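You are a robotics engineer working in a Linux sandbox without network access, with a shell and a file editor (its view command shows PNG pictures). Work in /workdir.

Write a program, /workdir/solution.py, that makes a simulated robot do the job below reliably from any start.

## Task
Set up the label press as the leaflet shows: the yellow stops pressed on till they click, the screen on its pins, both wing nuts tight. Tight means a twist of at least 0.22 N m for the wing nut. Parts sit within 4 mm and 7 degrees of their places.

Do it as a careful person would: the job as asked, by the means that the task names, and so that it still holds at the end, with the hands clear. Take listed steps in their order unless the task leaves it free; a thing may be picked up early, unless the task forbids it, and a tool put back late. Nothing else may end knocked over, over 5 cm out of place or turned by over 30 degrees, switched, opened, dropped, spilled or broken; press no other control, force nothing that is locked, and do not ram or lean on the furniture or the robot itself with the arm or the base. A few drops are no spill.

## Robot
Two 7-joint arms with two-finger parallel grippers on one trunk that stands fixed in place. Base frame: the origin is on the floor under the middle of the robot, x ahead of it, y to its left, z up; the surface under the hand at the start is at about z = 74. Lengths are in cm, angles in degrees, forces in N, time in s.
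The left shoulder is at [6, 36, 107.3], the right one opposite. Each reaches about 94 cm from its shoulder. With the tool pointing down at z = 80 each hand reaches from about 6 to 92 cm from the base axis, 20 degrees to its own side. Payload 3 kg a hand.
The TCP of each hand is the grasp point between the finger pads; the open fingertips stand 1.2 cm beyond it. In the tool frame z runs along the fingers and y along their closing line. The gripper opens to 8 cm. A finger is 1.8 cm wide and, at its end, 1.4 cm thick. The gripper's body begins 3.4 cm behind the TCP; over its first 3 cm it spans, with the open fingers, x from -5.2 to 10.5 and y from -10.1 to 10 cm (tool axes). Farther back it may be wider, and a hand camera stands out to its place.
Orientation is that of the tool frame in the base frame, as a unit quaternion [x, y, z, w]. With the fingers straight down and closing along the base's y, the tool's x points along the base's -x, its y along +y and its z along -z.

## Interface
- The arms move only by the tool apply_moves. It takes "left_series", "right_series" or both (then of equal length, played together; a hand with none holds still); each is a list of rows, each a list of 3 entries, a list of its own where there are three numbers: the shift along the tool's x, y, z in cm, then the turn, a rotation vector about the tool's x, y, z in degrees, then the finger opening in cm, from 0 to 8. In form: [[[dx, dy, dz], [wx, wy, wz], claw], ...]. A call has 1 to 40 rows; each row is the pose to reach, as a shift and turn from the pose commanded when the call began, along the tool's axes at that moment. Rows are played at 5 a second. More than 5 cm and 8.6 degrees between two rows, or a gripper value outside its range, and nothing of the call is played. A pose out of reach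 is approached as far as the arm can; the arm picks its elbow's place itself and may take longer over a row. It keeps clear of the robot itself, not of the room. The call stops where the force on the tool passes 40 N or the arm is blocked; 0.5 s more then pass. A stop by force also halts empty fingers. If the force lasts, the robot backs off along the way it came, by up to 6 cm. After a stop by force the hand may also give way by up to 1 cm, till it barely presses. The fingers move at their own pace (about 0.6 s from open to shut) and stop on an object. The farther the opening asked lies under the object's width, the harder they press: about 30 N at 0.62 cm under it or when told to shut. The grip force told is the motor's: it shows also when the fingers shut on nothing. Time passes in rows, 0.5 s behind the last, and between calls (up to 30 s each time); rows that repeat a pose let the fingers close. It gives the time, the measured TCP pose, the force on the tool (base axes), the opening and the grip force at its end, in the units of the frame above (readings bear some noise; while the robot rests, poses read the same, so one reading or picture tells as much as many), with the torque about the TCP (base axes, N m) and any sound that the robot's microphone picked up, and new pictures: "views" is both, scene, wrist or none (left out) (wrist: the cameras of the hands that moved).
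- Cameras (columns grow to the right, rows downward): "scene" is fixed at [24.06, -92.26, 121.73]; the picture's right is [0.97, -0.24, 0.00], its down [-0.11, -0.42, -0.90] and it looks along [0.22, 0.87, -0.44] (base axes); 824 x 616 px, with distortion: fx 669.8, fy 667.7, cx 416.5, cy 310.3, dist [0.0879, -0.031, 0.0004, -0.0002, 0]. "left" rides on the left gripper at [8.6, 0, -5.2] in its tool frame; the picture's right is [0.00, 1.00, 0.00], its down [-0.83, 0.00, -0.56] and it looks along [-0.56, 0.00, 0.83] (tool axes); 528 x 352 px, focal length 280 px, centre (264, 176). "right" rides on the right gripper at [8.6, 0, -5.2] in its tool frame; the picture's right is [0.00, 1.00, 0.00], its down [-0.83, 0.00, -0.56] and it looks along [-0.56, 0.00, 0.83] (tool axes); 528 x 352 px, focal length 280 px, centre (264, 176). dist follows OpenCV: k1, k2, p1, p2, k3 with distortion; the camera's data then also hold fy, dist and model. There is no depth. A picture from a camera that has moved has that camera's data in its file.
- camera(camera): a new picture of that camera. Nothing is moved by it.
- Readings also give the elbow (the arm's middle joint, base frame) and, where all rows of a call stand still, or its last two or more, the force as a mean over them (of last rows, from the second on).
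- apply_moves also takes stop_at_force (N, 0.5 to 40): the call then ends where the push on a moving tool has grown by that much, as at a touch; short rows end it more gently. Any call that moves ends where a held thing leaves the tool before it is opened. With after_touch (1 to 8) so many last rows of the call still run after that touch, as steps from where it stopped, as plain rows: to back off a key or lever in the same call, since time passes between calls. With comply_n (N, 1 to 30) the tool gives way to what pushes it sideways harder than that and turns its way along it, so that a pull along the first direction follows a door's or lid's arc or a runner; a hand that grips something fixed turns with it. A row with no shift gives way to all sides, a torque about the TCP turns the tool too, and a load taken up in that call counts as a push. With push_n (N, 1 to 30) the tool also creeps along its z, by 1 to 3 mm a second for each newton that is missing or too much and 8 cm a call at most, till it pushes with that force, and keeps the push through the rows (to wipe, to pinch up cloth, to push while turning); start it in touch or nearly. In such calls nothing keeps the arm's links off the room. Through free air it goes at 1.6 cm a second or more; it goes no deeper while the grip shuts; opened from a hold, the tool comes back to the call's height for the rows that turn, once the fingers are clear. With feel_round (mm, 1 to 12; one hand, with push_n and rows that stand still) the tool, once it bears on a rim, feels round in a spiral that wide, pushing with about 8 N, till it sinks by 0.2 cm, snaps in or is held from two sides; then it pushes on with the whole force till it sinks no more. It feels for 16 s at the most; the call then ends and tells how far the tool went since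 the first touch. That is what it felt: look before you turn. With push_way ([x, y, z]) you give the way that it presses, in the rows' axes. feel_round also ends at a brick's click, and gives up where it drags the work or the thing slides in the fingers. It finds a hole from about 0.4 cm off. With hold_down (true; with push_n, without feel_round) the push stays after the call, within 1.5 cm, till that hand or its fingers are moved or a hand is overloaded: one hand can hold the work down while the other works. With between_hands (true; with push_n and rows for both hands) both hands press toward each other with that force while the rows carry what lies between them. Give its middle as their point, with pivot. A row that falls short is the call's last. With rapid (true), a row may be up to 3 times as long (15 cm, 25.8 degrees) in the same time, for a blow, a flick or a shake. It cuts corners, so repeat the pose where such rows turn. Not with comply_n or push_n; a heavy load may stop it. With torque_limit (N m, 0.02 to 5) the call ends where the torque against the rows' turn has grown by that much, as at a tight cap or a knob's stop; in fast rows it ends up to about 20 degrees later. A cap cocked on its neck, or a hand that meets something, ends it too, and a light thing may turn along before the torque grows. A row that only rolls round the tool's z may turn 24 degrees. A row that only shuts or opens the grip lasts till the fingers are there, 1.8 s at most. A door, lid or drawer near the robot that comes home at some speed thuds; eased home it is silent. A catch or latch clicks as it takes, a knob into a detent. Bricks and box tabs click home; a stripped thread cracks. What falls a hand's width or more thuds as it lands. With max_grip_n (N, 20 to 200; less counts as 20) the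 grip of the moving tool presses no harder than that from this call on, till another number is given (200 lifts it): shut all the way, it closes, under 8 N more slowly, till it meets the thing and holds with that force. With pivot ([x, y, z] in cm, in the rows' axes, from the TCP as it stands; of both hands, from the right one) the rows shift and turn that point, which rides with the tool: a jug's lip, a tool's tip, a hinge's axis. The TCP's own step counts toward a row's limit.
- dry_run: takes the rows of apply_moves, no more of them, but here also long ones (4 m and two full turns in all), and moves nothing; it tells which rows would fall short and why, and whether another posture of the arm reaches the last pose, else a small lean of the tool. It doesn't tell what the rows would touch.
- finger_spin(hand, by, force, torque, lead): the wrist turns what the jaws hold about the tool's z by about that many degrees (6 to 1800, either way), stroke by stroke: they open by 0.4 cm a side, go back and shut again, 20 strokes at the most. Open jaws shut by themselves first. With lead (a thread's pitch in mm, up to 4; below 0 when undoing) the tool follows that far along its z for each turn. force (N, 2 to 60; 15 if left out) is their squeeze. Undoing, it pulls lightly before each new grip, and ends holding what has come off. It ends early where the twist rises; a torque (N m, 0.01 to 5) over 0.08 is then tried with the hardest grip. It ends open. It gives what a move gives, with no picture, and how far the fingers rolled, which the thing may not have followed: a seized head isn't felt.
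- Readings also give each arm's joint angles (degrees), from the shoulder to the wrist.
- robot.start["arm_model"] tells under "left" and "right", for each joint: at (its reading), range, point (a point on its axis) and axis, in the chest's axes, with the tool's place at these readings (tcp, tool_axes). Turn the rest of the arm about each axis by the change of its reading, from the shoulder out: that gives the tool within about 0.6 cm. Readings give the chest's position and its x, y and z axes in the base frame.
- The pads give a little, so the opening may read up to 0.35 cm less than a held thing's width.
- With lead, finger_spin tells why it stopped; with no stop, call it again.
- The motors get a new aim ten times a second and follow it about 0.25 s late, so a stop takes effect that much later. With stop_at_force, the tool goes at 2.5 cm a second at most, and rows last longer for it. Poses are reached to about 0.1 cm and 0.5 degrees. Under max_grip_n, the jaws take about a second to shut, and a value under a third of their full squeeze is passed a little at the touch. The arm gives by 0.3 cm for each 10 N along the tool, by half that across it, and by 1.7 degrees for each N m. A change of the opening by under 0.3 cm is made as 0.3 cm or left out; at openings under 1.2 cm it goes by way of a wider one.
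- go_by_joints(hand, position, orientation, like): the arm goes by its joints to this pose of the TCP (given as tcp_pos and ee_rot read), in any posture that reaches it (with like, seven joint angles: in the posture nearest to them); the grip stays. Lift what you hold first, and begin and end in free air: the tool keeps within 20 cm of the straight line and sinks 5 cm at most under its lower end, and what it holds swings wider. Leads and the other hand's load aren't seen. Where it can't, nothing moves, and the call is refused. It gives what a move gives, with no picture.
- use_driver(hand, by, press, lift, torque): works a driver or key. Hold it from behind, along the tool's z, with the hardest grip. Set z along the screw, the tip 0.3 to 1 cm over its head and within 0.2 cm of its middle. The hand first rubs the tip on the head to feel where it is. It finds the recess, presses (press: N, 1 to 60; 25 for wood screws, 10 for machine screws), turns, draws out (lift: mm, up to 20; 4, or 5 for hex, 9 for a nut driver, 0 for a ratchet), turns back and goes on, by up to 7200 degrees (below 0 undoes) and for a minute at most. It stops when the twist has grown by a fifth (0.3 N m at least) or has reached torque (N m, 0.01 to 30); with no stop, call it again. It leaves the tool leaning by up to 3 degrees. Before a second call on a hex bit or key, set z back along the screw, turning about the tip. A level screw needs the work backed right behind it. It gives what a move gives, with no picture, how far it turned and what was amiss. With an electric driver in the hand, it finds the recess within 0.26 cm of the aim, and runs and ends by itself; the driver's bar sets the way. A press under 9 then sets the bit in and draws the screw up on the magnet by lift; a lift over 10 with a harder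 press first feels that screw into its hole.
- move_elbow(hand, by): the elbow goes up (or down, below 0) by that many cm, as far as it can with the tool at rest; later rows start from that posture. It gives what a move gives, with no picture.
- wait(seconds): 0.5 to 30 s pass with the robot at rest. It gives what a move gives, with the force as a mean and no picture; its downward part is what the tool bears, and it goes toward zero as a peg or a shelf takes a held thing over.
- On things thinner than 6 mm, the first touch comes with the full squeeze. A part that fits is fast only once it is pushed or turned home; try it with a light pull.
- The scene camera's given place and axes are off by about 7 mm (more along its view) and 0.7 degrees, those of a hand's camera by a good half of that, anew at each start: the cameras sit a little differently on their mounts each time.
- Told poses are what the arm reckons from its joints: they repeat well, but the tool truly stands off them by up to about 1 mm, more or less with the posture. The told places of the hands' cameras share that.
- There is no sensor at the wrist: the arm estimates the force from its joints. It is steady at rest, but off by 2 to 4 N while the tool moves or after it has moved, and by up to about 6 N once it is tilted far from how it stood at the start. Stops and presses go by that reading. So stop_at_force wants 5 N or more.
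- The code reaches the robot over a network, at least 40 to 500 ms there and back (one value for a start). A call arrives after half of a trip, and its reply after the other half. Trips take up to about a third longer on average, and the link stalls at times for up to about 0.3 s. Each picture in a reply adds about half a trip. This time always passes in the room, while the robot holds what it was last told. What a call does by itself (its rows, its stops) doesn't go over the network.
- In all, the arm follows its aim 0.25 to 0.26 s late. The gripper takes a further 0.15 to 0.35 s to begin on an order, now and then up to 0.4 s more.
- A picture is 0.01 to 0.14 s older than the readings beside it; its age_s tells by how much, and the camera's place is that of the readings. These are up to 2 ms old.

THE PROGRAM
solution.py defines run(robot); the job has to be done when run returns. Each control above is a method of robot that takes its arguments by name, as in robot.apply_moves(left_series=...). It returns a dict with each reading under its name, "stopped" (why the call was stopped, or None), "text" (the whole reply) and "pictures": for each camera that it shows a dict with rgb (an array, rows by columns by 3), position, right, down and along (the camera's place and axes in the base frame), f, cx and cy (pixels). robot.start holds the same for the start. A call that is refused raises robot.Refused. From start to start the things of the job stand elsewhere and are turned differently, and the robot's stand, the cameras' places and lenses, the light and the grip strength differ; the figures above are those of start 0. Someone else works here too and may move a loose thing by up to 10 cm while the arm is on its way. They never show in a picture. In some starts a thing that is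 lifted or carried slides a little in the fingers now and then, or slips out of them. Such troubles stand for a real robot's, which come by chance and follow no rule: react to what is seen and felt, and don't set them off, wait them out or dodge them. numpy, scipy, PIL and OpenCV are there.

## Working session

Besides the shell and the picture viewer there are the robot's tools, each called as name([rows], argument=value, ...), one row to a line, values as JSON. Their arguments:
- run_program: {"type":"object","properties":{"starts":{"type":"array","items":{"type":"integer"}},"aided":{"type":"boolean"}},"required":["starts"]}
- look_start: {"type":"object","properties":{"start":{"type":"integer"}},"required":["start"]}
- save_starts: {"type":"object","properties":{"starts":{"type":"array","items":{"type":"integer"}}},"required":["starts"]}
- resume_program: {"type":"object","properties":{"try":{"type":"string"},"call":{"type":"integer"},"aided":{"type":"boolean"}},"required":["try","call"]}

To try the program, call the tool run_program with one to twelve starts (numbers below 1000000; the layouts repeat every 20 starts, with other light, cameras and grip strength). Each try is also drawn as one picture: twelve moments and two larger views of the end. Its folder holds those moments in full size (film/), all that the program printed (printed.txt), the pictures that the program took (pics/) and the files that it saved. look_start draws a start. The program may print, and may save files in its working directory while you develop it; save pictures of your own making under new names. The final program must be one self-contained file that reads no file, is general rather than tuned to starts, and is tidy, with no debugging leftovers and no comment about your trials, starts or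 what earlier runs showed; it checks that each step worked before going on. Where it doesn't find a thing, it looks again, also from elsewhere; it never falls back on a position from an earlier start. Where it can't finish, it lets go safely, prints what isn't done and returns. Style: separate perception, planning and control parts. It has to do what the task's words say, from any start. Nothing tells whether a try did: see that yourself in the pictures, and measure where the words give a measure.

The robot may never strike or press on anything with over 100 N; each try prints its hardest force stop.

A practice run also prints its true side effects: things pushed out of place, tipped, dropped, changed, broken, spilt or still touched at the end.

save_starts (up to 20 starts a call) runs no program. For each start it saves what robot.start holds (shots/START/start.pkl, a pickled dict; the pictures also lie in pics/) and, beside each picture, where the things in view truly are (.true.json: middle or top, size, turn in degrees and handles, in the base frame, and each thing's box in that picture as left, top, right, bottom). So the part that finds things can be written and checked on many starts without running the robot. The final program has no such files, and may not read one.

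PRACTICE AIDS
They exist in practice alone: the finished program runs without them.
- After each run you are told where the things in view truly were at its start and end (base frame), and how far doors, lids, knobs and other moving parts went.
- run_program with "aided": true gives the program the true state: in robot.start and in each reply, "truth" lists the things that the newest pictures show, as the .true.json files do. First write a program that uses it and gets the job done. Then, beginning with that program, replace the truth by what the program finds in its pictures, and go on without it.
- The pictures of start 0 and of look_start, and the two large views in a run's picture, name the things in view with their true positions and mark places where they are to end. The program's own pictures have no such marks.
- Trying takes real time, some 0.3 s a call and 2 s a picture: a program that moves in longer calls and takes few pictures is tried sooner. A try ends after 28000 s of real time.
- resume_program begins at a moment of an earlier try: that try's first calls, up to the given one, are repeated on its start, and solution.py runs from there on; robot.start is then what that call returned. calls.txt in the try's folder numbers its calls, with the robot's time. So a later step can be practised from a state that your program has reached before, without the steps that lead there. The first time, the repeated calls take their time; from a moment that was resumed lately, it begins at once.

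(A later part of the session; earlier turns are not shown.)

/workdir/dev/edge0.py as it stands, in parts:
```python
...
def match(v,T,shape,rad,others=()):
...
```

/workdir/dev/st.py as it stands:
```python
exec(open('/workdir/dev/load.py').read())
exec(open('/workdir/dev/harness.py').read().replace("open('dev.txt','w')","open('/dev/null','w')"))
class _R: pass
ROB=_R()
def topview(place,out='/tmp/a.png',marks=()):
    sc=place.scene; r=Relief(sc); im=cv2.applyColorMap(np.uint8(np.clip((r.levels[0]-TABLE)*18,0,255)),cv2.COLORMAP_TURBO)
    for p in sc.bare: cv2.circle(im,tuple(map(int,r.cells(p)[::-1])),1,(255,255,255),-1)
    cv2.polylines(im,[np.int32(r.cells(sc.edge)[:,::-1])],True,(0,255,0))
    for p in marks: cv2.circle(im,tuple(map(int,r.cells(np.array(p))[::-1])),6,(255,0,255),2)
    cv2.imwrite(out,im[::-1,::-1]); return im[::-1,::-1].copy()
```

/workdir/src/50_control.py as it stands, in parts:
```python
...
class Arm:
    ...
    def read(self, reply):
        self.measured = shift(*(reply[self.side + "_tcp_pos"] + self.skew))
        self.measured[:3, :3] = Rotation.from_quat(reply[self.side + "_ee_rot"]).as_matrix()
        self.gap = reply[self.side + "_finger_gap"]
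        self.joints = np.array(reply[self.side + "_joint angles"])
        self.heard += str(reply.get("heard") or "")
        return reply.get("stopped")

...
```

View /tmp/a.png

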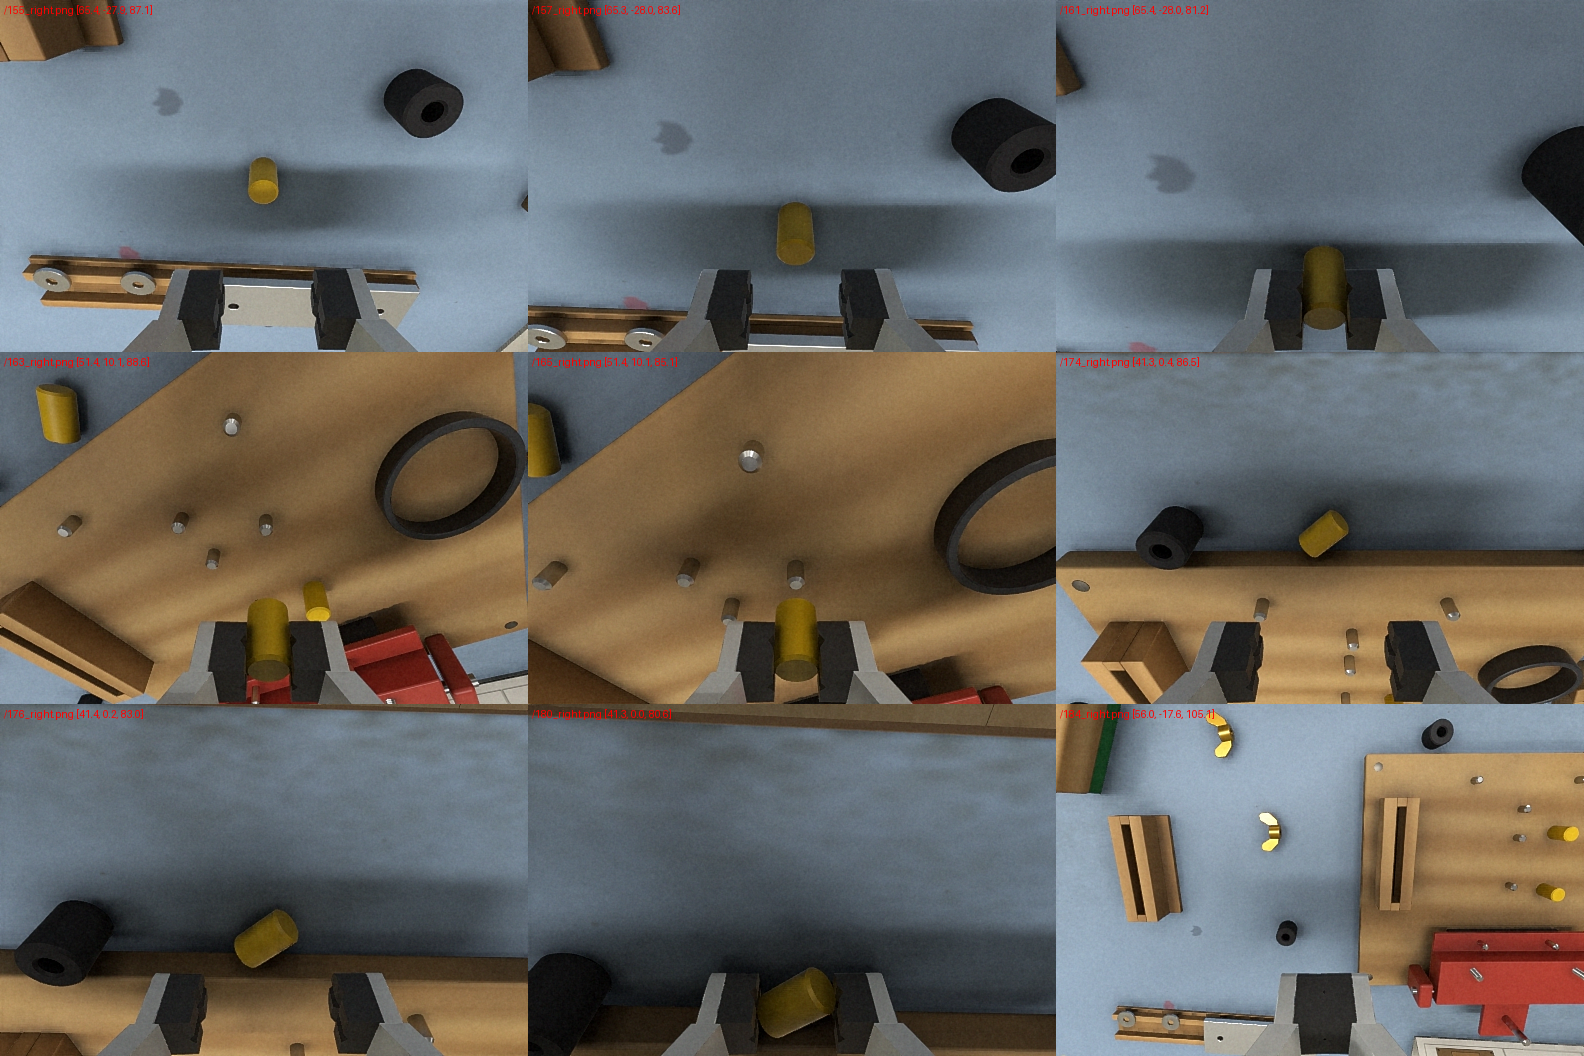

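```bash
cd /workdir; cat src/44_routes.py; cat src/40_planning.py
```

```text
# ---- Routes and vantage points ----

def at_height(pose, height):
    return shift(z=height - pose[2, 3]) @ pose


def route(kinematics, relief, start, goal, opening, load=(), clearance=2.0):
    """Poses from start to goal: up, over everything with the fingers pointing down, and down again."""
    stops = [start, goal]
    if abs(kinematics.yaw_change(start, goal)) > 40 or np.linalg.norm(start[:2, 3] - goal[:2, 3]) > 20:
        stops[1:1] = [tool_pose(kinematics.within(pose[:3, 3], 36, 79), tool_yaw(pose)) for pose in stops]
    across = [start]
    for first, last in zip(stops, stops[1:]):
        nearest = min(43.0, *(np.linalg.norm(pose[:2, 3] - kinematics.shoulder[:2]) for pose in (first, last)))
        for pose in path_between(first, last, kinematics.yaw_change(first, last), 3.4):
            pose[:3, 3] = kinematics.within(pose[:3, 3], nearest, np.inf)
            across.append(pose)
    height = relief.safe_height(across, opening, load) + clearance
    across = [at_height(pose, max(height, pose[2, 3])) for pose in across]
    return path_between(start, across[0]) + across[1:] + path_between(across[-1], goal)


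def vantage(scene, arms, target, yaws, distance, pitches):
    """The easiest arm and pose for a clear look at a point, or None. What is named first is preferred."""
    relief, best = Relief(scene), (np.inf, None)
    choices = list(itertools.product(enumerate(yaws), enumerate(pitches), enumerate((distance, distance + 6))))
    tools = np.array([viewing_pose(target, away, yaw, pitch) for (_, yaw), (_, pitch), (_, away) in choices])
    costs = np.array([0.5 * a + 2 * b + 3 * c for (a, _), (b, _), (c, _) in choices])
    costs += relief.crowding(shift(z=-2) @ tools, [8.0])[0]
    costs += [20 * any(shape.hides(carry(inverse(pose), [target]), carry(inverse(pose) @ tool, MOUNT[:3, 3]))[0]
                       for shape, pose in scene.bodies() if shape.distance(carry(inverse(pose), target)) > 0) for tool in tools]
    for rank, arm in enumerate(arms):
        totals = costs + strain(arm.kinematics, relief, tools) + 4 * rank
        if totals.min() < best[0]:
            best = totals.min(), (arm, tools[totals.argmin()])
    return best[1]

# ======================================================================================
# Planning
# ======================================================================================

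def tool_yaw(pose):
    return heading([pose[..., 1, 1] - pose[..., 0, 0], -pose[..., 1, 0] - pose[..., 0, 1]])


def split_turn(pose):
    """A tool's orientation as a heading and, after it, a lean (a level rotation vector)."""
    yaw = tool_yaw(pose)
    return yaw, rotation_vector(turn(z=-yaw) @ pose @ inverse(DOWN))


def tool_pose(position, yaw=0.0, pitch=0.0, roll=0.0):
    """The fingers point down and the camera looks along the heading. Pitch raises the camera's side."""
    return flat_pose(*position, yaw) @ turn(roll, pitch) @ DOWN


def viewing_pose(target, distance, yaw=0.0, pitch=0.0):
    """The tool's pose that has the target in the middle of its camera's picture."""
    return tool_pose(target, yaw, pitch) @ turn(*rotation_vector(MOUNT)) @ shift(z=-distance) @ inverse(MOUNT)


def path_between(start, goal, yaw_change=None, step=4.0, swing=7.5):
    """Poses along a straight way, easing in and out."""
    (yaw, lean), (goal_yaw, goal_lean) = split_turn(start), split_turn(goal)
    yaw_change = wrap(goal_yaw - yaw) if yaw_change is None else yaw_change
    way = goal[:3, 3] - start[:3, 3]
    rows = max(np.linalg.norm(way) / step, np.hypot(yaw_change, 1.3 * np.linalg.norm(goal_lean - lean)) / swing)
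    count = int(np.ceil(rows + 1e-6))
    speeds = np.ones(count) if count < 3 else np.r_[0.35, 0.7, np.ones(count - 2), 0.7, 0.35]
    return [tool_pose(start[:3, 3] + share * way, yaw + share * yaw_change) @ DOWN @ turn(*(lean + share * (goal_lean - lean))) @ DOWN
            for share in np.cumsum(speeds) / speeds.sum()]


class Kinematics:
    """An arm's joints, with the wrist's ranges narrowed so that it never flips over. It works on many postures at once."""

    def __init__(self, model, chest):
        self.rest = np.array(model["at"], float)
        self.low, self.high = np.array(model["range"], float).T
        self.points = carry(chest, model["point"])
        self.axes = unit(np.array(model["axis"], float) @ chest[:3, :3].T)
        tool = shift(*model["tcp"])
        tool[:3, :3] = Rotation.from_matrix(np.array(model["tool_axes"], float).T).as_matrix()
        self.tool = chest @ tool
        self.shoulder, self.middle, self.clockwise = self.points[0], (self.low + self.high) / 2, -np.sign(self.axes[6, 2])
        self.low[4:6], self.high[4] = (-100, -4), 100
        self.cross = np.cross(np.eye(3), self.axes[:, None])

    def links(self, joints):
        """How far each link has moved from its rest, as poses."""
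        angles = np.radians(joints - self.rest)[..., None, None]
        turns = np.eye(3) + np.sin(angles) * self.cross + (1 - np.cos(angles)) * self.cross @ self.cross
        links = np.tile(np.eye(4), (len(joints), 7, 1, 1))
        links[..., :3, :3] = turns
        links[..., :3, 3] = self.points - (turns @ self.points[..., None])[..., 0]
        for joint in range(1, 7):
            links[:, joint] = links[:, joint - 1] @ links[:, joint]
        return links

    def bearing(self, pose):
        return heading((pose[..., :3, 3] - self.shoulder).T)

    def within(self, point, nearest, farthest):
        """The point, brought within these level distances of the shoulder."""
        away = point[:2] - self.shoulder[:2]
        return np.r_[self.shoulder[:2] + unit(away) * np.clip(np.linalg.norm(away), nearest, farthest), point[2]]

    def winding(self, pose):
        """How far clockwise the last joint stands from its middle, for this pose's heading with the tool pointing down."""
        change = tool_yaw(pose) - tool_yaw(self.tool) - self.bearing(pose) + self.bearing(self.tool)
        return wrap((self.rest[6] - self.middle[6]) * self.clockwise - change)

    def yaw_change(self, start, goal):
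        """The turn between two poses that keeps the last joint clear of its ends."""
        return self.winding(start) - self.winding(goal) + self.bearing(goal) - self.bearing(start)

    def postures(self, poses):
        """Elbow-up joint angles for these poses, and the room (degrees) that each leaves to the joints' ends."""
        poses = np.array(poses)
        joints = np.tile([0, 15, 0, 120, 0, 45, 0.0], (len(poses), 1))
        joints[:, 0] = self.bearing(poses) * np.sign(self.axes[0, 2])
        joints[:, 6] = self.middle[6] + self.winding(poses) * self.clockwise
        ease = np.array([1, 1, 0.3, 1, 1, 1, 1])
        for _ in range(24):
            links = self.links(joints)
            tools = links[:, 6] @ self.tool
            axes = (links[..., :3, :3] @ self.axes[..., None])[..., 0]
            points = (links[..., :3, :3] @ self.points[..., None])[..., 0] + links[..., :3, 3]
            twist = Rotation.from_matrix(poses[:, :3, :3] @ tools[:, :3, :3].transpose(0, 2, 1)).as_rotvec()
            error = np.c_[(poses[:, :3, 3] - tools[:, :3, 3]) / 30, twist]
            jacobian = np.concatenate([np.cross(axes, tools[:, None, :3, 3] - points) / 30, axes], axis=2)
            eased = jacobian * ease[:, None]
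            gram = jacobian.transpose(0, 2, 1) @ eased + 0.002 * np.eye(6)
            step = np.degrees(eased @ np.linalg.solve(gram, error[..., None]))[..., 0]
            joints += step / np.maximum(1, np.abs(step).max(1, keepdims=True) / 15)
            joints[:, 3] = np.maximum(joints[:, 3], 28)
        room = np.minimum(joints - self.low, self.high - joints).min(1)
        room = np.minimum(room, 2 * (joints[:, 3] - 28))
        return joints, np.where(np.linalg.norm(error, axis=1) < 0.015, room, -1.0)
```

```bash
cd /workdir; cat > /tmp/stat.py <<'E'
import re,glob,collections
rows=[]
for f in sorted(glob.glob('runs/0[2-4]*/dev.txt')):
    if int(f[5:8])<28: continue
    L=open(f).read().split('\n'); cur=None
    for l in L:
        m=re.match(r'\[(\d+)\] next_transfer (yellow stop|wing nut|washer|rubber rest|\w+) (.*)',l)
        if m:
            cur=dict(run=f[5:-8],n=m[1],kind=m[2],rough='ROUGH' in l,drag='DRAG' in l,gap=None,lost=False,l=l); rows.append(cur); continue
        if cur is None: continue
        m=re.match(r'\[\d+\] set_opening 0.0 gap ([\d.]+)',l)
        if m and cur['gap'] is None: cur['gap']=float(m[1])
        if 'checkpoint' in l or 'engage' in l: cur=None; continue
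        if 'held thing left' in l and cur['gap']: cur['lost']=True
C=collections.Counter()
for r in rows:
    if r['gap'] and r['gap']>.4 and not r['drag']: C[r['kind'],r['rough'],r['lost']]+=1
for k in sorted(C): print(k,C[k])
for r in rows:
    if r['rough'] and r['kind']=='yellow stop' and r['gap']: print(r['run'],r['n'],r['gap'],'LOST'*r['lost'],r['l'][30:130])
E
python3 /tmp/stat.py
```

```text
('clamp', False, False) 45
('counterweight', False, False) 83
('counterweight', False, True) 3
('ink', False, False) 52
('ink', False, True) 5
('platen', False, False) 53
('platen', False, True) 2
('rubber rest', False, False) 96
('screen', False, False) 52
('screen', False, True) 2
('squeegee', False, False) 78
('squeegee', False, True) 3
('washer', False, False) 89
('washer', False, True) 5
('washer', True, False) 3
('wing nut', False, False) 201
('wing nut', False, True) 13
('wing nut', True, False) 27
('wing nut', True, True) 2
('yellow stop', False, False) 440
('yellow stop', False, True) 3
('yellow stop', True, False) 13
('yellow stop', True, True) 1
028_start24 136 1.3  p ROUGH right [ 58.9 -19.3  75.4] yaw -15 pitch 20 c32 -> [ 63.9 -32.8  75.4] yaw -105 pitch 20 c13 
033_start37 148 2.12  p  ROUGH left [34.7 -9.6 75.3] yaw 0 pitch 0 c13 -> [34.1 -7.  75.3] yaw 180 pitch 0 c13 
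033_start40 142 2.39 LOST p  ROUGH left [29.5 -7.2 75.3] yaw 0 pitch 0 c4 -> [65.9 22.9 75.3] yaw -60 pitch 0 c1 
037_start40 213 1.29  p  ROUGH left [61.8 -6.  75.3] yaw -15 pitch 0 c20 -> [66.  24.3 75.3] yaw 75 pitch -0 c16 
038_start30 210 1.3  p  ROUGH right [ 69.9 -19.5  75.3] yaw 75 pitch -0 c10 -> [ 65.9 -36.9  75.3] yaw 15 pitch 0 c6 
038_start60 205 1.25  p  ROUGH right [61.6 -8.4 75.5] yaw -15 pitch 14 c22 -> [ 51.2 -25.1  75.5] yaw -15 pitch 14 c18 
040_start31 137 2.12  p  ROUGH right [ 43.6 -24.8  75.5] yaw 90 pitch 14 c19 -> [ 71.8 -40.3  75.5] yaw 60 pitch 14 c13 
040_start32 147 2.36  p  ROUGH left [50.   0.3 75.3] yaw 0 pitch 0 c5 -> [47.9  0.  75.3] yaw 30 pitch -0 c3 
041_start44 147 1.3  p  ROUGH right [ 59.  -19.   75.3] yaw 0 pitch -0 c18 -> [ 64.7 -31.4  75.3] yaw 30 pitch -0 c14 
043_start80 211 1.26  p DRAG ROUGH right [61.  -4.1 75.5] yaw -15 pitch 14 c20 -> [62.1 -4.6 75.5] yaw -15 pitch 14 c20 
044_start50 169 2.39  p  ROUGH right [ 69.1 -19.6  75.5] yaw 0 pitch -14 c20 -> [ 66.1 -37.9  75.5] yaw 90 pitch -14 c12 
044_start57 152 2.11  p  ROUGH left [34.7 -9.5 75.3] yaw 0 pitch 0 c12 -> [32.  -9.  75.3] yaw 0 pitch 0 c12 
046_start70 162 2.35  p  ROUGH right [ 70.1 -19.5  75.3] yaw 105 pitch 0 c1 -> [ 66.  -35.   75.3] yaw 45 pitch 0 c5 
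047_start70 149 2.34  p  ROUGH right [ 70.1 -19.6  75.3] yaw 105 pitch 0 c2 -> [ 66.1 -35.   75.3] yaw 75 pitch 0 c1 
048_start70 158 1.29  p  ROUGH right [ 70.2 -19.2  75.3] yaw 75 pitch -0 c12 -> [ 66.1 -19.3  75.3] yaw -75 pitch 0 c8 
```

```bash
cd /workdir; sed -n 1,373p src/42_planner.py
```

```text
# ---- Room for the hand ----

HAND_SKIN, WRIST_SKIN = HAND.skin(1.05), WRIST.skin(3.0)
BALL = unit(np.array([way for way in itertools.product((-1, -0.4, 0.4, 1), (-1, -0.4, 0.4, 1), (-1, 0))]))


@lru_cache(None)
def finger_skin(opening):
    return fingers(opening).skin(0.45)


def spread_over(poses, points):
    """The same points carried by each of many poses."""
    return points @ poses[:, :3, :3].transpose(0, 2, 1) + poses[:, None, :3, 3]


class Relief:
    """The heights of all that stands on the table, widened by several margins."""

    CELL = 0.15
    MARGINS = (0.15, 0.45, 0.9, 1.5)
    COSTS = (12.0, 4.0, 1.0, 0.0)

    def __init__(self, scene, *left_out):
        self.low = scene.low
        self.size = ((scene.high - scene.low) / self.CELL).astype(int)
        heights = np.full(self.size, TABLE, np.float32)
        for shape, pose in scene.bodies(*left_out) + scene.clutter:
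            for solid in shape.solids:
                self.add(heights, solid, pose, shape.hollows)
        sizes = [2 * round(margin / self.CELL) + 1 for margin in self.MARGINS]
        self.levels = [cv2.dilate(heights, cv2.getStructuringElement(cv2.MORPH_ELLIPSE, (size, size))) for size in sizes]

    def cells(self, points):
        return np.clip(((points[..., :2] - self.low) / self.CELL + 0.5).astype(int), 0, self.size - 1)

    def add(self, heights, solid, pose, hollows):
        corners = self.cells(carry(pose, solid.corners))
        window = tuple(slice(low, high + 1) for low, high in zip(corners.min(0), corners.max(0)))
        points = self.low + self.CELL * np.moveaxis(np.mgrid[window], 0, 2)
        normals = solid.normals @ pose[:3, :3].T
        rise = np.where(np.abs(normals[:, 2]) < 1e-6, 1e-6, normals[:, 2])
        crossings = (solid.offsets + normals @ pose[:3, 3] - points @ normals[:, :2].T) / rise
        top, bottom = crossings[..., rise > 0].min(2), crossings[..., rise < 0].max(2)
        top = np.where(top >= bottom, top, TABLE)
        for hollow in hollows:
            top[hollow.distance(carry(inverse(pose), np.dstack([points, top]))) < 0] = pose[2, 3] + hollow.low
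        heights[window] = np.maximum(heights[window], top)

    def gaps(self, points, levels=slice(None)):
        """For each margin, the least height of each set of points over what lies under them."""
        cells = self.cells(points) @ (self.size[1], 1)
        return np.array([(points[..., 2] - level.take(cells)).min(-1) for level in self.levels[levels]])

    def crowding(self, tools, openings):
        """What it costs to come down to each of these poses: nothing in the open, endless where the hand would strike."""
        body = self.gaps(spread_over(tools, HAND_SKIN), slice(1, None)) > 0.15
        body = body[[0, 0, 1, 2]] & (self.gaps(spread_over(tools, WRIST_SKIN), slice(3, None)) > 0.7)
        clear = [body & (self.gaps(spread_over(tools, finger_skin(round(opening, 1)))) > -0.03) for opening in openings]
        return np.where(clear, np.array(self.COSTS)[:, None], np.inf).min(1)

    def safe_height(self, tools, opening, load=()):
        """The least height at which all these poses pass over everything."""
        points = [finger_skin(round(opening, 1))[::4], HAND_SKIN, WRIST_SKIN] + [carry(pose, shape.skin(1.0)) for shape, pose in load]
        tools = np.array(tools)
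        return (tools[:, 2, 3] - self.gaps(spread_over(tools, np.vstack(points)), slice(3, None))[0]).max()


def strain(kinematics, relief, tools):
    """What it costs the arm to stand at each of these poses. It is loth to stretch, and to reach across the trunk."""
    joints, room = kinematics.postures(np.vstack([tools, shift(z=7) @ tools]))
    links, room = kinematics.links(joints[:len(tools)]), room.reshape(2, -1).min(0)
    elbow, wrist = [spread_over(links[:, joint], kinematics.points[joint][None]) for joint in (3, 5)]
    centres = np.concatenate([spread_over(tools, np.array([[0, 0, -20.0]])), wrist, 0.7 * wrist + 0.3 * elbow], axis=1)
    clear = relief.gaps((centres[:, :, None] + 6.5 * BALL).reshape(len(tools), -1, 3), slice(3, None))[0] > 1
    stretch = np.linalg.norm(tools[:, :2, 3] - kinematics.shoulder[:2], axis=1) - 70
    across = -np.sign(kinematics.shoulder[1]) * np.stack([tools[:, 1, 3], centres[:, 0, 1]]) - 16
    costs = np.maximum(0, 28 - room) ** 2 / 30 + 0.6 * np.maximum(0, stretch) + np.maximum(0, across.max(0)) ** 2 / 4
    return np.where(clear & (room > 3), costs, np.inf)


# ---- Ways to bring a thing to its seat ----

@dataclass
class Hold:
    """An arm's grip on a thing at one place."""
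    arm: object
    grip: Grip
    tool: np.ndarray
    opening: float
    cost: float


@dataclass
class Transfer:
    thing: Thing
    take: Hold
    give: Hold
    final: bool = False
    parking: bool = False
    dragged: bool = False


def tool_poses(kind, pose, grip, giving):
    """The ways to make a grip on a thing at this pose, with the hand above it and the fingers side by side."""
    tools = pose @ kind.turns[:1 if grip.rough else None] @ grip.pose
    tipping = giving * (kind.tipping if pose[2, 2] > 0.9 else kind.toppling)
    tools = tools[tools[:, 2, 2] < -np.cos(np.radians(min(63 + tipping, 91)))]
    skew = np.abs(tools[:, 2, 1])
    return [eased(tool, grip, kind.shape, tipping) for tool in tools[skew < min(0.45, skew.min(initial=1) + 0.1)]]


def eased(tool, grip, shape, tipping):
    """A slanted pose made more upright: a thing that is set down so tips the rest of the way by itself."""
    if not tipping or tool[2, 2] < -0.9:
        return tool
    pitch = split_turn(tool)[1][1]
    lean = tool @ turn(y=np.clip(np.clip(pitch, -27, 47) - pitch, -tipping, tipping))
    return shift(z=shape.bottom(tool @ inverse(grip.pose)) - shape.bottom(lean @ inverse(grip.pose))) @ lean


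def rough_grips(thing):
    """Grips from above at any heading, also off the middle. The thing may turn in them, so they only serve to bring it into the open."""
    shape, grips = thing.kind.shape, []
    skin, tip = carry(thing.pose, thing.kind.skin), shift(z=FINGERTIP)
    low, high = skin[:, 2].min(), skin[:, 2].max()
    pitches = (0, 14, -14, 22, -22) if np.ptp(shape.corners[:, 2]) > 0.5 else (0,)
    for yaw, pitch, aside in itertools.product(range(0, 360, 15), pitches, np.linspace(-1.05, 1.05, 9)):
        height = max(low + 0.1, high - 1.4) + 0.9 * np.sin(np.radians(abs(pitch)))
        tool = flat_pose(*thing.middle[:2], height, yaw) @ tool_pose((aside * shape.radius, 0, 0), 0, pitch) @ inverse(tip)
        points = carry(inverse(tool), skin)
        depths = np.minimum(0.9 - np.abs(points[:, 0]), FINGERTIP - points[:, 2])
        touched, held = points[depths > -0.1], points[depths > min(0.2, (high - low) / 4)]
        if len(held):
            first, last = touched[touched[:, 1].argmin()], touched[touched[:, 1].argmax()]
            width, skew = last[1] - first[1], abs(last[0] - first[0])
            cost = 12 * abs(aside) + 0.3 * abs(pitch) + (5 * skew + 25 * (width - np.ptp(held[:, 1]))) / max(width, 0.5)
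            if 0.3 < width < 7 and cost < 32:
                grips.append(Grip(inverse(thing.pose) @ tool @ shift(y=(first[1] + last[1]) / 2), width, cost, rough=True))
    return grips


def least_costs(holds, further=lambda way: 0.0):
    """For each place, the cost of its best hold and of all that follows on that."""
    costs = {}
    for (place, *way), hold in holds.items():
        costs[place] = min(costs.get(place, np.inf), hold.cost + further(tuple(way)))
    return costs


class Planner:
    """Plans the moves of one thing. It may be set down on the way, to be turned over or to change hands."""

    TRANSFER_COST = 14.0
    MISTRUST = np.array([0, 15, 45, np.inf])
    SPARES, SPARE_COSTS = np.array([1.6, 0.8, 0.45]), np.array([0.0, 2.0, 8.0])

    def __init__(self, scene, arms, thing, failed=(), ignored=None):
        self.scene, self.arms, self.thing, self.kind, self.failed = scene, arms, thing, thing.kind, failed
        self.relief = Relief(scene, thing, ignored)
        first, *later = [gaps_to(scene.bodies(thing, ignored), thing.kind, shift(z=up) @ thing.pose).min() for up in np.arange(0.4, 5, 0.45)]
        self.covered = min(later) < min(0.1, first - 0.15)

    def holds(self, poses, grips, giving=False):
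        """The best hold on the thing for each pose, arm and grip."""
        best = {}
        for number, grip in enumerate(grips):
            options = [(place, tool) for place, pose in enumerate(poses) for tool in tool_poses(self.kind, pose, grip, giving)]
            if not options:
                continue
            places, tools = map(np.array, zip(*options))
            openings = np.minimum(8, grip.width + self.SPARES)
            costs = self.relief.crowding(tools, openings) + self.SPARE_COSTS[:, None]
            free = np.isfinite(costs.min(0))
            if not free.any():
                continue
            places, tools, costs = places[free], tools[free], costs[:, free]
            for arm in self.arms:
                totals = costs.min(0) + grip.cost + strain(arm.kinematics, self.relief, tools) + self.mistrust(arm, tools)
                for index in np.argsort(-totals)[np.isinf(totals).sum():]:
                    opening = openings[costs[:, index].argmin()]
                    best[places[index], arm, number] = Hold(arm, grip, tools[index], opening, totals[index])
        return best

    def mistrust(self, arm, tools):
        """Poses like those that went wrong cost more, and so does a camera that looks back at the robot."""
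        failures = np.zeros(len(tools), int)
        for hold in self.failed:
            near = np.linalg.norm(tools[:, :3, 3] - hold.tool[:3, 3], axis=1) < 2
            failures += (hold.arm is arm) * near * (np.abs(tools - hold.tool)[:, :3, :3].max((1, 2)) < 0.4)
        return self.MISTRUST.take(failures, mode="clip") + 0.3 * tools[:, 0, 0] + 0.3

    def spots(self, count, avoided=None):
        """Roomy places on the bare table, in easy reach, well apart and not far from the press."""
        points = self.scene.bare
        reach = np.array([np.linalg.norm(points - arm.kinematics.shoulder[:2], axis=1) for arm in self.arms])
        points = points[(np.abs(reach - 57) < 15).any(0)]
        taken = np.uint8(self.relief.levels[0] < TABLE + 0.05)
        room = cv2.distanceTransform(taken, cv2.DIST_L2, 3)[tuple(self.relief.cells(points).T)] * Relief.CELL
        room = np.minimum(room, [self.scene.margin(point) - 2 for point in points]) - self.kind.shape.radius
        merit = np.minimum(room, 5) - 0.07 * np.linalg.norm(points - self.scene.press[:2, 3], axis=1)
        merit = np.where(room > 1.2, merit - 0.04 * np.linalg.norm(points - self.thing.pose[:2, 3], axis=1), -np.inf)
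        if avoided is not None:
            merit[np.linalg.norm(points - avoided.middle[:2], axis=1) < 18] = -np.inf
        spots = []
        while len(spots) < count and np.isfinite(merit.max()):
            spots.append(points[merit.argmax()])
            merit[np.linalg.norm(points - spots[-1], axis=1) < 11] = -np.inf
        return spots

    def stations(self, count):
        """Poses at which the thing may be set down."""
        poses = []
        for spot, stance in itertools.product(self.spots(count), self.kind.stances):
            if stance.steady:
                yaws = range(0, 360, 30) if stance.span else [0]
                poses += [flat_pose(*spot, TABLE, yaw) @ stance.pose for yaw in yaws]
        return poses

    def toward(self, goal):
        """The next transfer on the cheapest way to the goal, or None."""
        start, finish = [self.holds([pose], self.kind.grips) for pose in (self.thing.level, goal)]
        for hold in finish.values():
            if hold.tool[2, 2] > -0.99:
                hold.cost += np.inf if self.kind is NUTS else 25 + 50 * (hold.tool[2, 2] > -0.9)
        if not start or not finish or self.thing.askew or self.covered:
            return None
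        least = min(hold.cost for hold in start.values()) + min(hold.cost for hold in finish.values())
        for count, extra in ((0, 12), (2, 45), (8, np.inf)):
            cost, transfer = self.cheapest(start, finish, self.stations(count))
            if cost < least + extra:
                return transfer
        return None

    def cheapest(self, start, finish, stations):
        takes, gives = [self.holds(stations, self.kind.grips, giving) for giving in (False, True)]
        onward = {key[1:]: (hold.cost, hold, True) for key, hold in finish.items()}
        for _ in range(3):
            values = least_costs(takes, lambda way: onward.get(way, [np.inf])[0])
            for (place, *way), hold in gives.items():
                cost = hold.cost + self.TRANSFER_COST + values.get(place, np.inf)
                if cost < onward.get(tuple(way), [np.inf])[0]:
                    onward[tuple(way)] = cost, hold, False
        ways = [(hold.cost + onward[key[1:]][0], hold, *onward[key[1:]][1:]) for key, hold in start.items() if key[1:] in onward]
        cost, *transfer = min(ways, key=lambda way: way[0], default=[np.inf])
        return cost, Transfer(self.thing, *transfer) if transfer else None

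    def takes(self):
        """Holds to lift the thing from where it is, the best first; rough ones if there are no others."""
        if self.covered:
            return []
        holds = self.holds([self.thing.level], self.kind.grips) or self.holds([self.thing.pose], rough_grips(self.thing))
        return sorted(holds.values(), key=lambda hold: hold.cost)

    def put_down(self, arm, grip, pose, avoided=None):
        """The best hold for setting the thing on a free spot, the same way up as at this pose and easy to take again; or None."""
        stance = pose if grip.rough else come_to_rest(self.kind, pose, 0.0)
        stance = shift(*-carry(stance, self.kind.shape.middle)[:2], -self.kind.shape.bottom(stance)) @ stance
        poses = [flat_pose(*spot, TABLE, yaw) @ stance for spot in self.spots(5, avoided) for yaw in range(0, 360, 30)]
        onward = least_costs(self.holds(poses, self.kind.grips))
        ways = [(hold.cost + onward.get(place, 100) + 0.03 * np.linalg.norm(hold.tool[:3, 3] - pose[:3, 3]), hold)
                for (place, *_), hold in self.holds(poses, [grip]).items() if hold.arm is arm]
        return min(ways, key=lambda way: way[0], default=(np.inf, None))[1]

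    def aside(self, avoided=None):
        """A transfer to a free spot, or None."""
        for take in self.takes()[:8]:
            give = self.put_down(take.arm, take.grip, self.thing.pose, avoided)
            if give:
                return Transfer(self.thing, take, give, parking=True)
        return None


class Dragger(Planner):
    """Plans to draw a thing that cannot be lifted into the open: pinched, or under a fingertip. The fingers may reach under things."""

    CELL = 0.3

    def __init__(self, *arguments):
        super().__init__(*arguments)
        self.low = np.r_[self.thing.middle[:2] - 18, TABLE - 1]
        grid = self.low + self.CELL * np.moveaxis(np.mgrid[:120, :120, :60], 0, 3)
        self.room = grid[..., 2] - TABLE + 0.15
        for shape, pose in self.scene.bodies(self.thing) + self.scene.clutter:
            near = np.linalg.norm(grid - carry(pose, shape.middle), axis=3) < shape.radius + 1
            if near.any():
                self.room[near] = np.minimum(self.room[near], shape.distance(carry(inverse(pose), grid[near])))

    def clearance(self, poses, points):
        cells = (spread_over(poses, points) - self.low) / self.CELL
        return ndimage.map_coordinates(self.room, np.moveaxis(cells, 2, 0), order=1, cval=1.0).min(1)

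    def tightness(self, tools, opening):
        """What it costs the hand to be at each of these poses."""
        gaps = np.minimum(self.clearance(tools, finger_skin(round(opening, 1))), self.clearance(tools, HAND_SKIN) - 0.25)
        return np.where(gaps > 0.12, 12 * np.maximum(0, 0.6 - gaps), np.inf)

    def ways(self):
        """Level shifts toward the open. Each costs by how hard the thing is to take, or how hemmed in, after it."""
        skin, moves = self.kind.skin, []
        least = self.clearance(self.thing.pose[None], skin)[0] - 0.15
        for way, length in itertools.product(circle(1.0, 16), (1.2, 2.5, 4.5, 6.5)):
            if self.clearance(np.array([shift(*way * part) @ self.thing.pose for part in spread(0, length, 0.4)]), skin).min() > least:
                moves.append(shift(*way * length))
        costs = least_costs(self.holds([move @ self.thing.level for move in moves], self.kind.grips))
        walls = cv2.GaussianBlur(np.maximum(self.relief.levels[0] - self.thing.middle[2], 0), (0, 0), 2 / Relief.CELL)
        now, *later = [walls[tuple(self.relief.cells(carry(move, self.thing.middle)))] for move in [np.eye(4)] + moves]
        return [(move, min(costs.get(place, np.inf), 30 + 10 * later[place]))
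                for place, move in enumerate(moves) if place in costs or later[place] < now]

    def touches(self):
        """Holds without a grip: the lowest part of a fingertip lies just over the thing's top."""
        skin = carry(self.thing.pose, self.kind.skin)
        top = skin[skin[:, 2] > skin[:, 2].max() - 0.05]
        spokes = top - top.mean(0)
        longest = spokes[np.linalg.norm(spokes, axis=1).argmax()]
        points = {share: top[np.linalg.norm(spokes - share * longest, axis=1).argmin()] + 0.15 * UP for share in (0, 0.7, -0.7)}
        tips = [(0.0, (-1.4, 1.4)), (8.0, (4, 5.4)), (8.0, (-4, -5.4))]
        for yaw, pitch, roll, (opening, sides) in itertools.product(range(0, 360, 8), (0, 20, -20), range(-48, 49, 16), tips):
            tool = tool_pose((0, 0, 0), yaw, pitch, roll)
            corners = carry(tool, np.c_[rectangle((-0.9, 0.9), sides), np.full(4, FINGERTIP)])
            lowest = corners[corners[:, 2] < corners[:, 2].min() + 0.05].mean(0)
            for share, point in points.items():
                yield Hold(None, None, shift(*point - lowest) @ tool, opening, 25 + 0.6 * abs(pitch) + 0.3 * abs(roll) + 4 * abs(share))

    def pinches(self):
        for grip in rough_grips(self.thing):
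            yield Hold(None, grip, self.thing.pose @ grip.pose, min(8.0, grip.width + 0.7), grip.cost)

    def awkwardness(self, hold, way):
        """Open fingers pass a thing only sideways. Under a fingertip, a thing that can roll follows best across its axis."""
        if hold.grip:
            return 0.0 if abs(hold.tool[:3, 1] @ way) < 0.2 else np.inf
        return 25 * abs(self.thing.pose[:3, 2] @ way) * (self.kind.twins > 2)

    def passable(self, hold, outside):
        """True if the hand can come down outside, and go in from there on the level."""
        path = np.array(path_between(hold.tool, outside, step=0.4) + [shift(z=up) @ outside for up in (0.5, 1, 2, 3, 5)] + [hold.tool])
        return np.isfinite(self.tightness(path, hold.opening)).all() and self.relief.gaps(spread_over(path, WRIST_SKIN))[1].min() > 0.7

    def plan(self):
        """The best drag, or None. A fingertip starts a little beyond the thing's top."""
        holds = [replace(hold, cost=hold.cost + self.tightness(hold.tool[None], hold.opening)[0])
                 for hold in itertools.chain(self.pinches(), self.touches())]
        holds = sorted((hold for hold in holds if np.isfinite(hold.cost)), key=lambda hold: hold.cost)[:200]
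        options, ways, tools = [], self.ways(), np.array([hold.tool for hold in holds])
        for arm in self.arms if holds else []:
            for hold, cost in zip(holds, strain(arm.kinematics, self.relief, tools) + self.mistrust(arm, tools)):
                options += [(hold.cost + cost + after + self.awkwardness(hold, unit(move[:3, 3])), arm, hold, move) for move, after in ways]
        for _, arm, hold, move in sorted((option for option in options if np.isfinite(option[0])), key=lambda option: option[0]):
            take = replace(hold, arm=arm, tool=shift(*-0.5 * unit(move[:3, 3]) * (hold.grip is None)) @ hold.tool)
            if self.passable(take, move @ hold.tool):
                return Transfer(self.thing, take, replace(take, tool=move @ hold.tool), dragged=True)
        return None


def next_transfer(scene, arms, things, goal, failed):
    """What to move so that one of these things gets to the goal: itself if it can be, else what is in its way."""
    for choose in (lambda planner: planner.toward(goal), lambda planner: not planner.thing.parked and planner.aside()):
        for thing in things:
            transfer = choose(Planner(scene, arms, thing, failed))
            if transfer:
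                return transfer
    stuck = [thing for thing in things if not Planner(scene, arms, thing, failed).aside()]
    for thing in stuck:
        for other in scene.neighbours(thing, 14):
            if Planner(scene, arms, thing, failed, other).aside():
                transfer = Planner(scene, arms, other, failed).aside(thing)
                if transfer:
                    return transfer
    return next(filter(None, (Dragger(scene, arms, thing, failed).plan() for thing in stuck)), None)
```

```bash
cd /workdir; cat dev/regress.py; cat dev/lib.py | head -60; ls dev; grep -h "DRAG" runs/*/dev.txt | cut -c1-150 | head -30
```

```text
import os; os.environ['OMP_NUM_THREADS']=os.environ['OPENBLAS_NUM_THREADS']='1'
exec(open('/workdir/dev/load.py').read())
cv2.setNumThreads(1)
from multiprocessing import Pool
def one(s):
    views,cams,truth,P=ready(s); sc=Scene(P); t0=time.time(); sc.survey([v.renewed() for v in views if v.tag=='survey']); o=[]
    for kind in Scene.ORDER:
        if sc.missing(kind): o.append(f'MISSING {kind.name}')
    for t in sc.things:
        c=[q['centre'] for q in truth if t.kind.name.split()[-1] in q['name'] and 'centre' in q]
        if t.kind.grips and c:
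            d=np.linalg.norm(np.array(c)-t.middle,axis=1).min()
            if d>.55 or t.quality<.45 or t.askew: o.append(f"{t.kind.name} d{d:.1f} q{t.quality:.2f}{' askew'*t.askew}")
        if t.kind is NUTS and abs(t.pose[2,2])>.5: o.append(f'nut up {t.pose[2,2]:.1f}')
    pickle.dump((P,[(t.kind.name,t.pose) for t in sc.things],[c.solids[0].polygon for c,_ in sc.clutter],sc.edge,sc.bare),open(f'/tmp/scene{s}.pkl','wb'))
    return s,f'{time.time()-t0:.0f}s',o
for r in Pool(2).map(one,list(map(int,sys.argv[1:])) or range(20),1): print(*r)
import glob,json,os
exec(open('/workdir/dev/st.py').read())
def srch(run,n):
    f,tr=pickle.load(open(f'/workdir/runs/{run}/search_{n}.pkl','rb'))
    return _build(f,{})
def grid(ims,cols,out='/tmp/a.png'):
    h=max(i.shape[0] for i in ims); w=max(i.shape[1] for i in ims)
    ims=[np.pad(i,((0,h-i.shape[0]),(0,w-i.shape[1]),(0,0))) for i in ims]
    ims+=[np.zeros_like(ims[0])]*(-len(ims)%cols)
    cv2.imwrite(out,np.vstack([np.hstack(ims[i:i+cols]) for i in range(0,len(ims),cols)]))
def crops(run,lo,hi,point,half=3.2,size=260,cols=5,maxn=15,near=40):
    ims=[]
    for f in sorted(glob.glob(f'/workdir/runs/{run}/pics/*.png'),key=lambda f:int(os.path.basename(f).split('_')[0])):
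        n=int(os.path.basename(f).split('_')[0])
        if not lo<=n<=hi or 'scene' in f: continue
        j=json.load(open(f[:-4]+'.json')); j=j.get('camera',j) if 'position' not in j else j
        d=np.array(point)-j['position']; z=d@j['along']
        if not 3<z<near: continue
        F=j.get('f',j.get('fx',280)); u=j.get('cx',264)+F*(d@j['right'])/z; v=j.get('cy',176)+F*(d@j['down'])/z; s=size/2/(F*half/z)
        if not(0<u<528 and 0<v<352): continue
        im=cv2.warpAffine(cv2.imread(f),np.array([[s,0,size/2-s*u],[0,s,size/2-s*v]]),(size,size),flags=cv2.INTER_CUBIC)
        cv2.putText(im,f'{n} y{heading(j["along"]):.0f} d{z:.0f}',(3,14),0,.5,(0,0,255),1); ims.append(im)
    ims=ims if len(ims)<=maxn else [ims[int(i)] for i in np.linspace(0,len(ims)-1,maxn)]
    grid(ims,cols)
def picviews(run,place,lo,hi,opening=None):
    out=[]
    for f in sorted(glob.glob(f'/workdir/runs/{run}/pics/*.png'),key=lambda f:int(os.path.basename(f).split('_')[0])):
        n=int(os.path.basename(f).split('_')[0])
        if lo<=n<=hi and 'scene' not in f:
            arm=place.arms['right' in f]; v=View(pic(f[:-4]),arm.camera,arm.gap if opening is None else opening); v.n=n; out.append(v)
    return out
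__pycache__
bench.py
build.py
calib.pkl
ed.py
edge0.py
ev.sh
explore_lib.py
final_v1.py
fit_press.py
fit_press2.py
handeye.py
harness.py
lib.py
load.py
mode.txt
mont.py
offplan.py
prep.py
regress.py
show.sh
st.py
tri.py
x_drag.py
x_drop.py
x_feel.py
x_hand.py
x_joint.py
x_lost.py
x_nut.py
x_pop.py
x_reach.py
x_roll.py
x_run.py
x_seat.py
x_sq.py
x_survey.py
[54] next_transfer yellow stop DRAG TOUCH right [60.2 -1.3 78.7] yaw -0 pitch 20 c43 -> [62.5 -0.4 78.7] yaw -0 pitch 20 c43 
[1071] next_transfer wing nut DRAG TOUCH left [43.  -2.9 80.4] yaw -0 pitch 0 c25 -> [41.9 -3.3 80.4] yaw -0 pitch 0 c25 
[1088] next_transfer wing nut DRAG TOUCH right [42.9  2.  80.3] yaw -0 pitch 0 c25 -> [41.7  2.  80.3] yaw -0 pitch 0 c25 
[915] next_transfer wing nut DRAG TOUCH left [52.9 -2.9 81.8] yaw -0 pitch 0 c25 -> [48.3  1.7 81.8] yaw -0 pitch 0 c25 
[234] next_transfer rubber rest DRAG TOUCH right [70.8 -4.6 77.5] yaw 15 pitch 0 c27 -> [69.  -0.4 77.5] yaw 15 pitch 0 c27 
[243] next_transfer rubber rest DRAG TOUCH left [70.4 -4.3 77.5] yaw 15 pitch 0 c25 -> [68.7 -0.1 77.5] yaw 15 pitch 0 c25 
[255] next_transfer rubber rest DRAG TOUCH right [67.4 -3.9 77.4] yaw 45 pitch 0 c25 -> [67.4  0.6 77.4] yaw 45 pitch 0 c25 
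[190] next_transfer yellow stop DRAG TOUCH right [60.1 -1.6 78.7] yaw -0 pitch 20 c43 -> [62.4 -0.7 78.7] yaw -0 pitch 20 c43 
[199] next_transfer yellow stop DRAG TOUCH left [60.1 -0.8 78.6] yaw -0 pitch 20 c46 -> [62.4 -1.8 78.6] yaw -0 pitch 20 c46 
[203] next_transfer yellow stop DRAG TOUCH right [60.1 -0.8 78.6] yaw -0 pitch 20 c46 -> [62.4 -1.8 78.6] yaw -0 pitch 20 c46 
[242] next_transfer yellow stop DRAG TOUCH left [60.6 -5.1 78.5] yaw 0 pitch 20 c47 -> [62.4 -3.4 78.5] yaw 0 pitch 20 c47 
[190] next_transfer yellow stop DRAG TOUCH right [58.4 -1.4 80.3] yaw 8 pitch 0 c47 -> [63.4 -6.3 80.3] yaw 8 pitch 0 c47 
[201] next_transfer yellow stop DRAG TOUCH left [58.2 -1.4 79.4] yaw 8 pitch 0 c40 -> [62.8 -3.3 79.4] yaw 8 pitch 0 c40 
[722] next_transfer washer DRAG TOUCH right [ 52.7 -26.8  75.9] yaw 96 pitch -0 c34 -> [ 47.7 -21.8  75.9] yaw 96 pitch -0 c34 
[228] next_transfer rubber rest DRAG TOUCH right [70.6 -4.9 77.6] yaw 16 pitch 0 c26 -> [68.7 -0.3 77.6] yaw 16 pitch 0 c26 
[239] next_transfer rubber rest DRAG TOUCH left [70.8 -4.9 77.6] yaw 16 pitch 0 c26 -> [68.2  1.6 77.6] yaw 16 pitch 0 c26 
[252] next_transfer rubber rest DRAG TOUCH right [68.2 -5.1 77.6] yaw 40 pitch 0 c28 -> [65.5  1.4 77.6] yaw 40 pitch 0 c28 
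[263] next_transfer rubber rest DRAG TOUCH left [68.2 -5.1 77.6] yaw 40 pitch 0 c28 -> [67.1 -2.3 77.6] yaw 40 pitch 0 c28 
[276] next_transfer rubber rest DRAG TOUCH right [71.1 -8.4 77.6] yaw 16 pitch 0 c30 -> [69.2 -3.8 77.6] yaw 16 pitch 0 c30 
[287] next_transfer rubber rest DRAG TOUCH left [67.8 -5.  77.6] yaw -136 pitch -0 c28 -> [65.9 -0.4 77.6] yaw -136 pitch -0 c28 
[300] next_transfer rubber rest DRAG TOUCH left [69.7 -3.8 77.6] yaw 16 pitch 0 c28 -> [67.8  0.8 77.6] yaw 16 pitch 0 c28 
[317] next_transfer rubber rest DRAG TOUCH right [70.3 -3.8 79.1] yaw 16 pitch 0 c30 -> [68.4  0.8 79.1] yaw 16 pitch 0 c30 
[328] next_transfer rubber rest DRAG TOUCH left [71.  -8.2 77.6] yaw 16 pitch 0 c29 -> [69.1 -3.6 77.6] yaw 16 pitch 0 c29 
[341] next_transfer rubber rest DRAG TOUCH right [67.7 -4.9 77.6] yaw -136 pitch -0 c28 -> [65.8 -0.2 77.6] yaw -136 pitch -0 c28 
[353] next_transfer rubber rest DRAG TOUCH right [71.  -8.7 78.2] yaw 0 pitch 0 c38 -> [69.1 -4.1 78.2] yaw 0 pitch 0 c38 
[364] next_transfer rubber rest DRAG TOUCH right [ 71.6 -12.3  80.3] yaw 8 pitch 0 c40 -> [69.7 -7.7 80.3] yaw 8 pitch 0 c40 
[375] next_transfer rubber rest DRAG TOUCH right [68.5 -4.8 77.6] yaw 32 pitch 0 c28 -> [66.6 -0.2 77.6] yaw 32 pitch 0 c28 
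[386] next_transfer rubber rest DRAG TOUCH right [ 70.1 -13.   79.1] yaw -16 pitch 0 c30 -> [ 69.5 -11.4  79.1] yaw -16 pitch 0 c30 
[397] next_transfer rubber rest DRAG TOUCH left [ 70.1 -12.7  79.1] yaw -16 pitch 0 c30 -> [ 69.4 -11.1  79.1] yaw -16 pitch 0 c30 
[412] next_transfer rubber rest DRAG TOUCH left [68.2 -4.1 79.1] yaw 32 pitch -0 c37 -> [66.3  0.6 79.1] yaw 32 pitch -0 c37 
```

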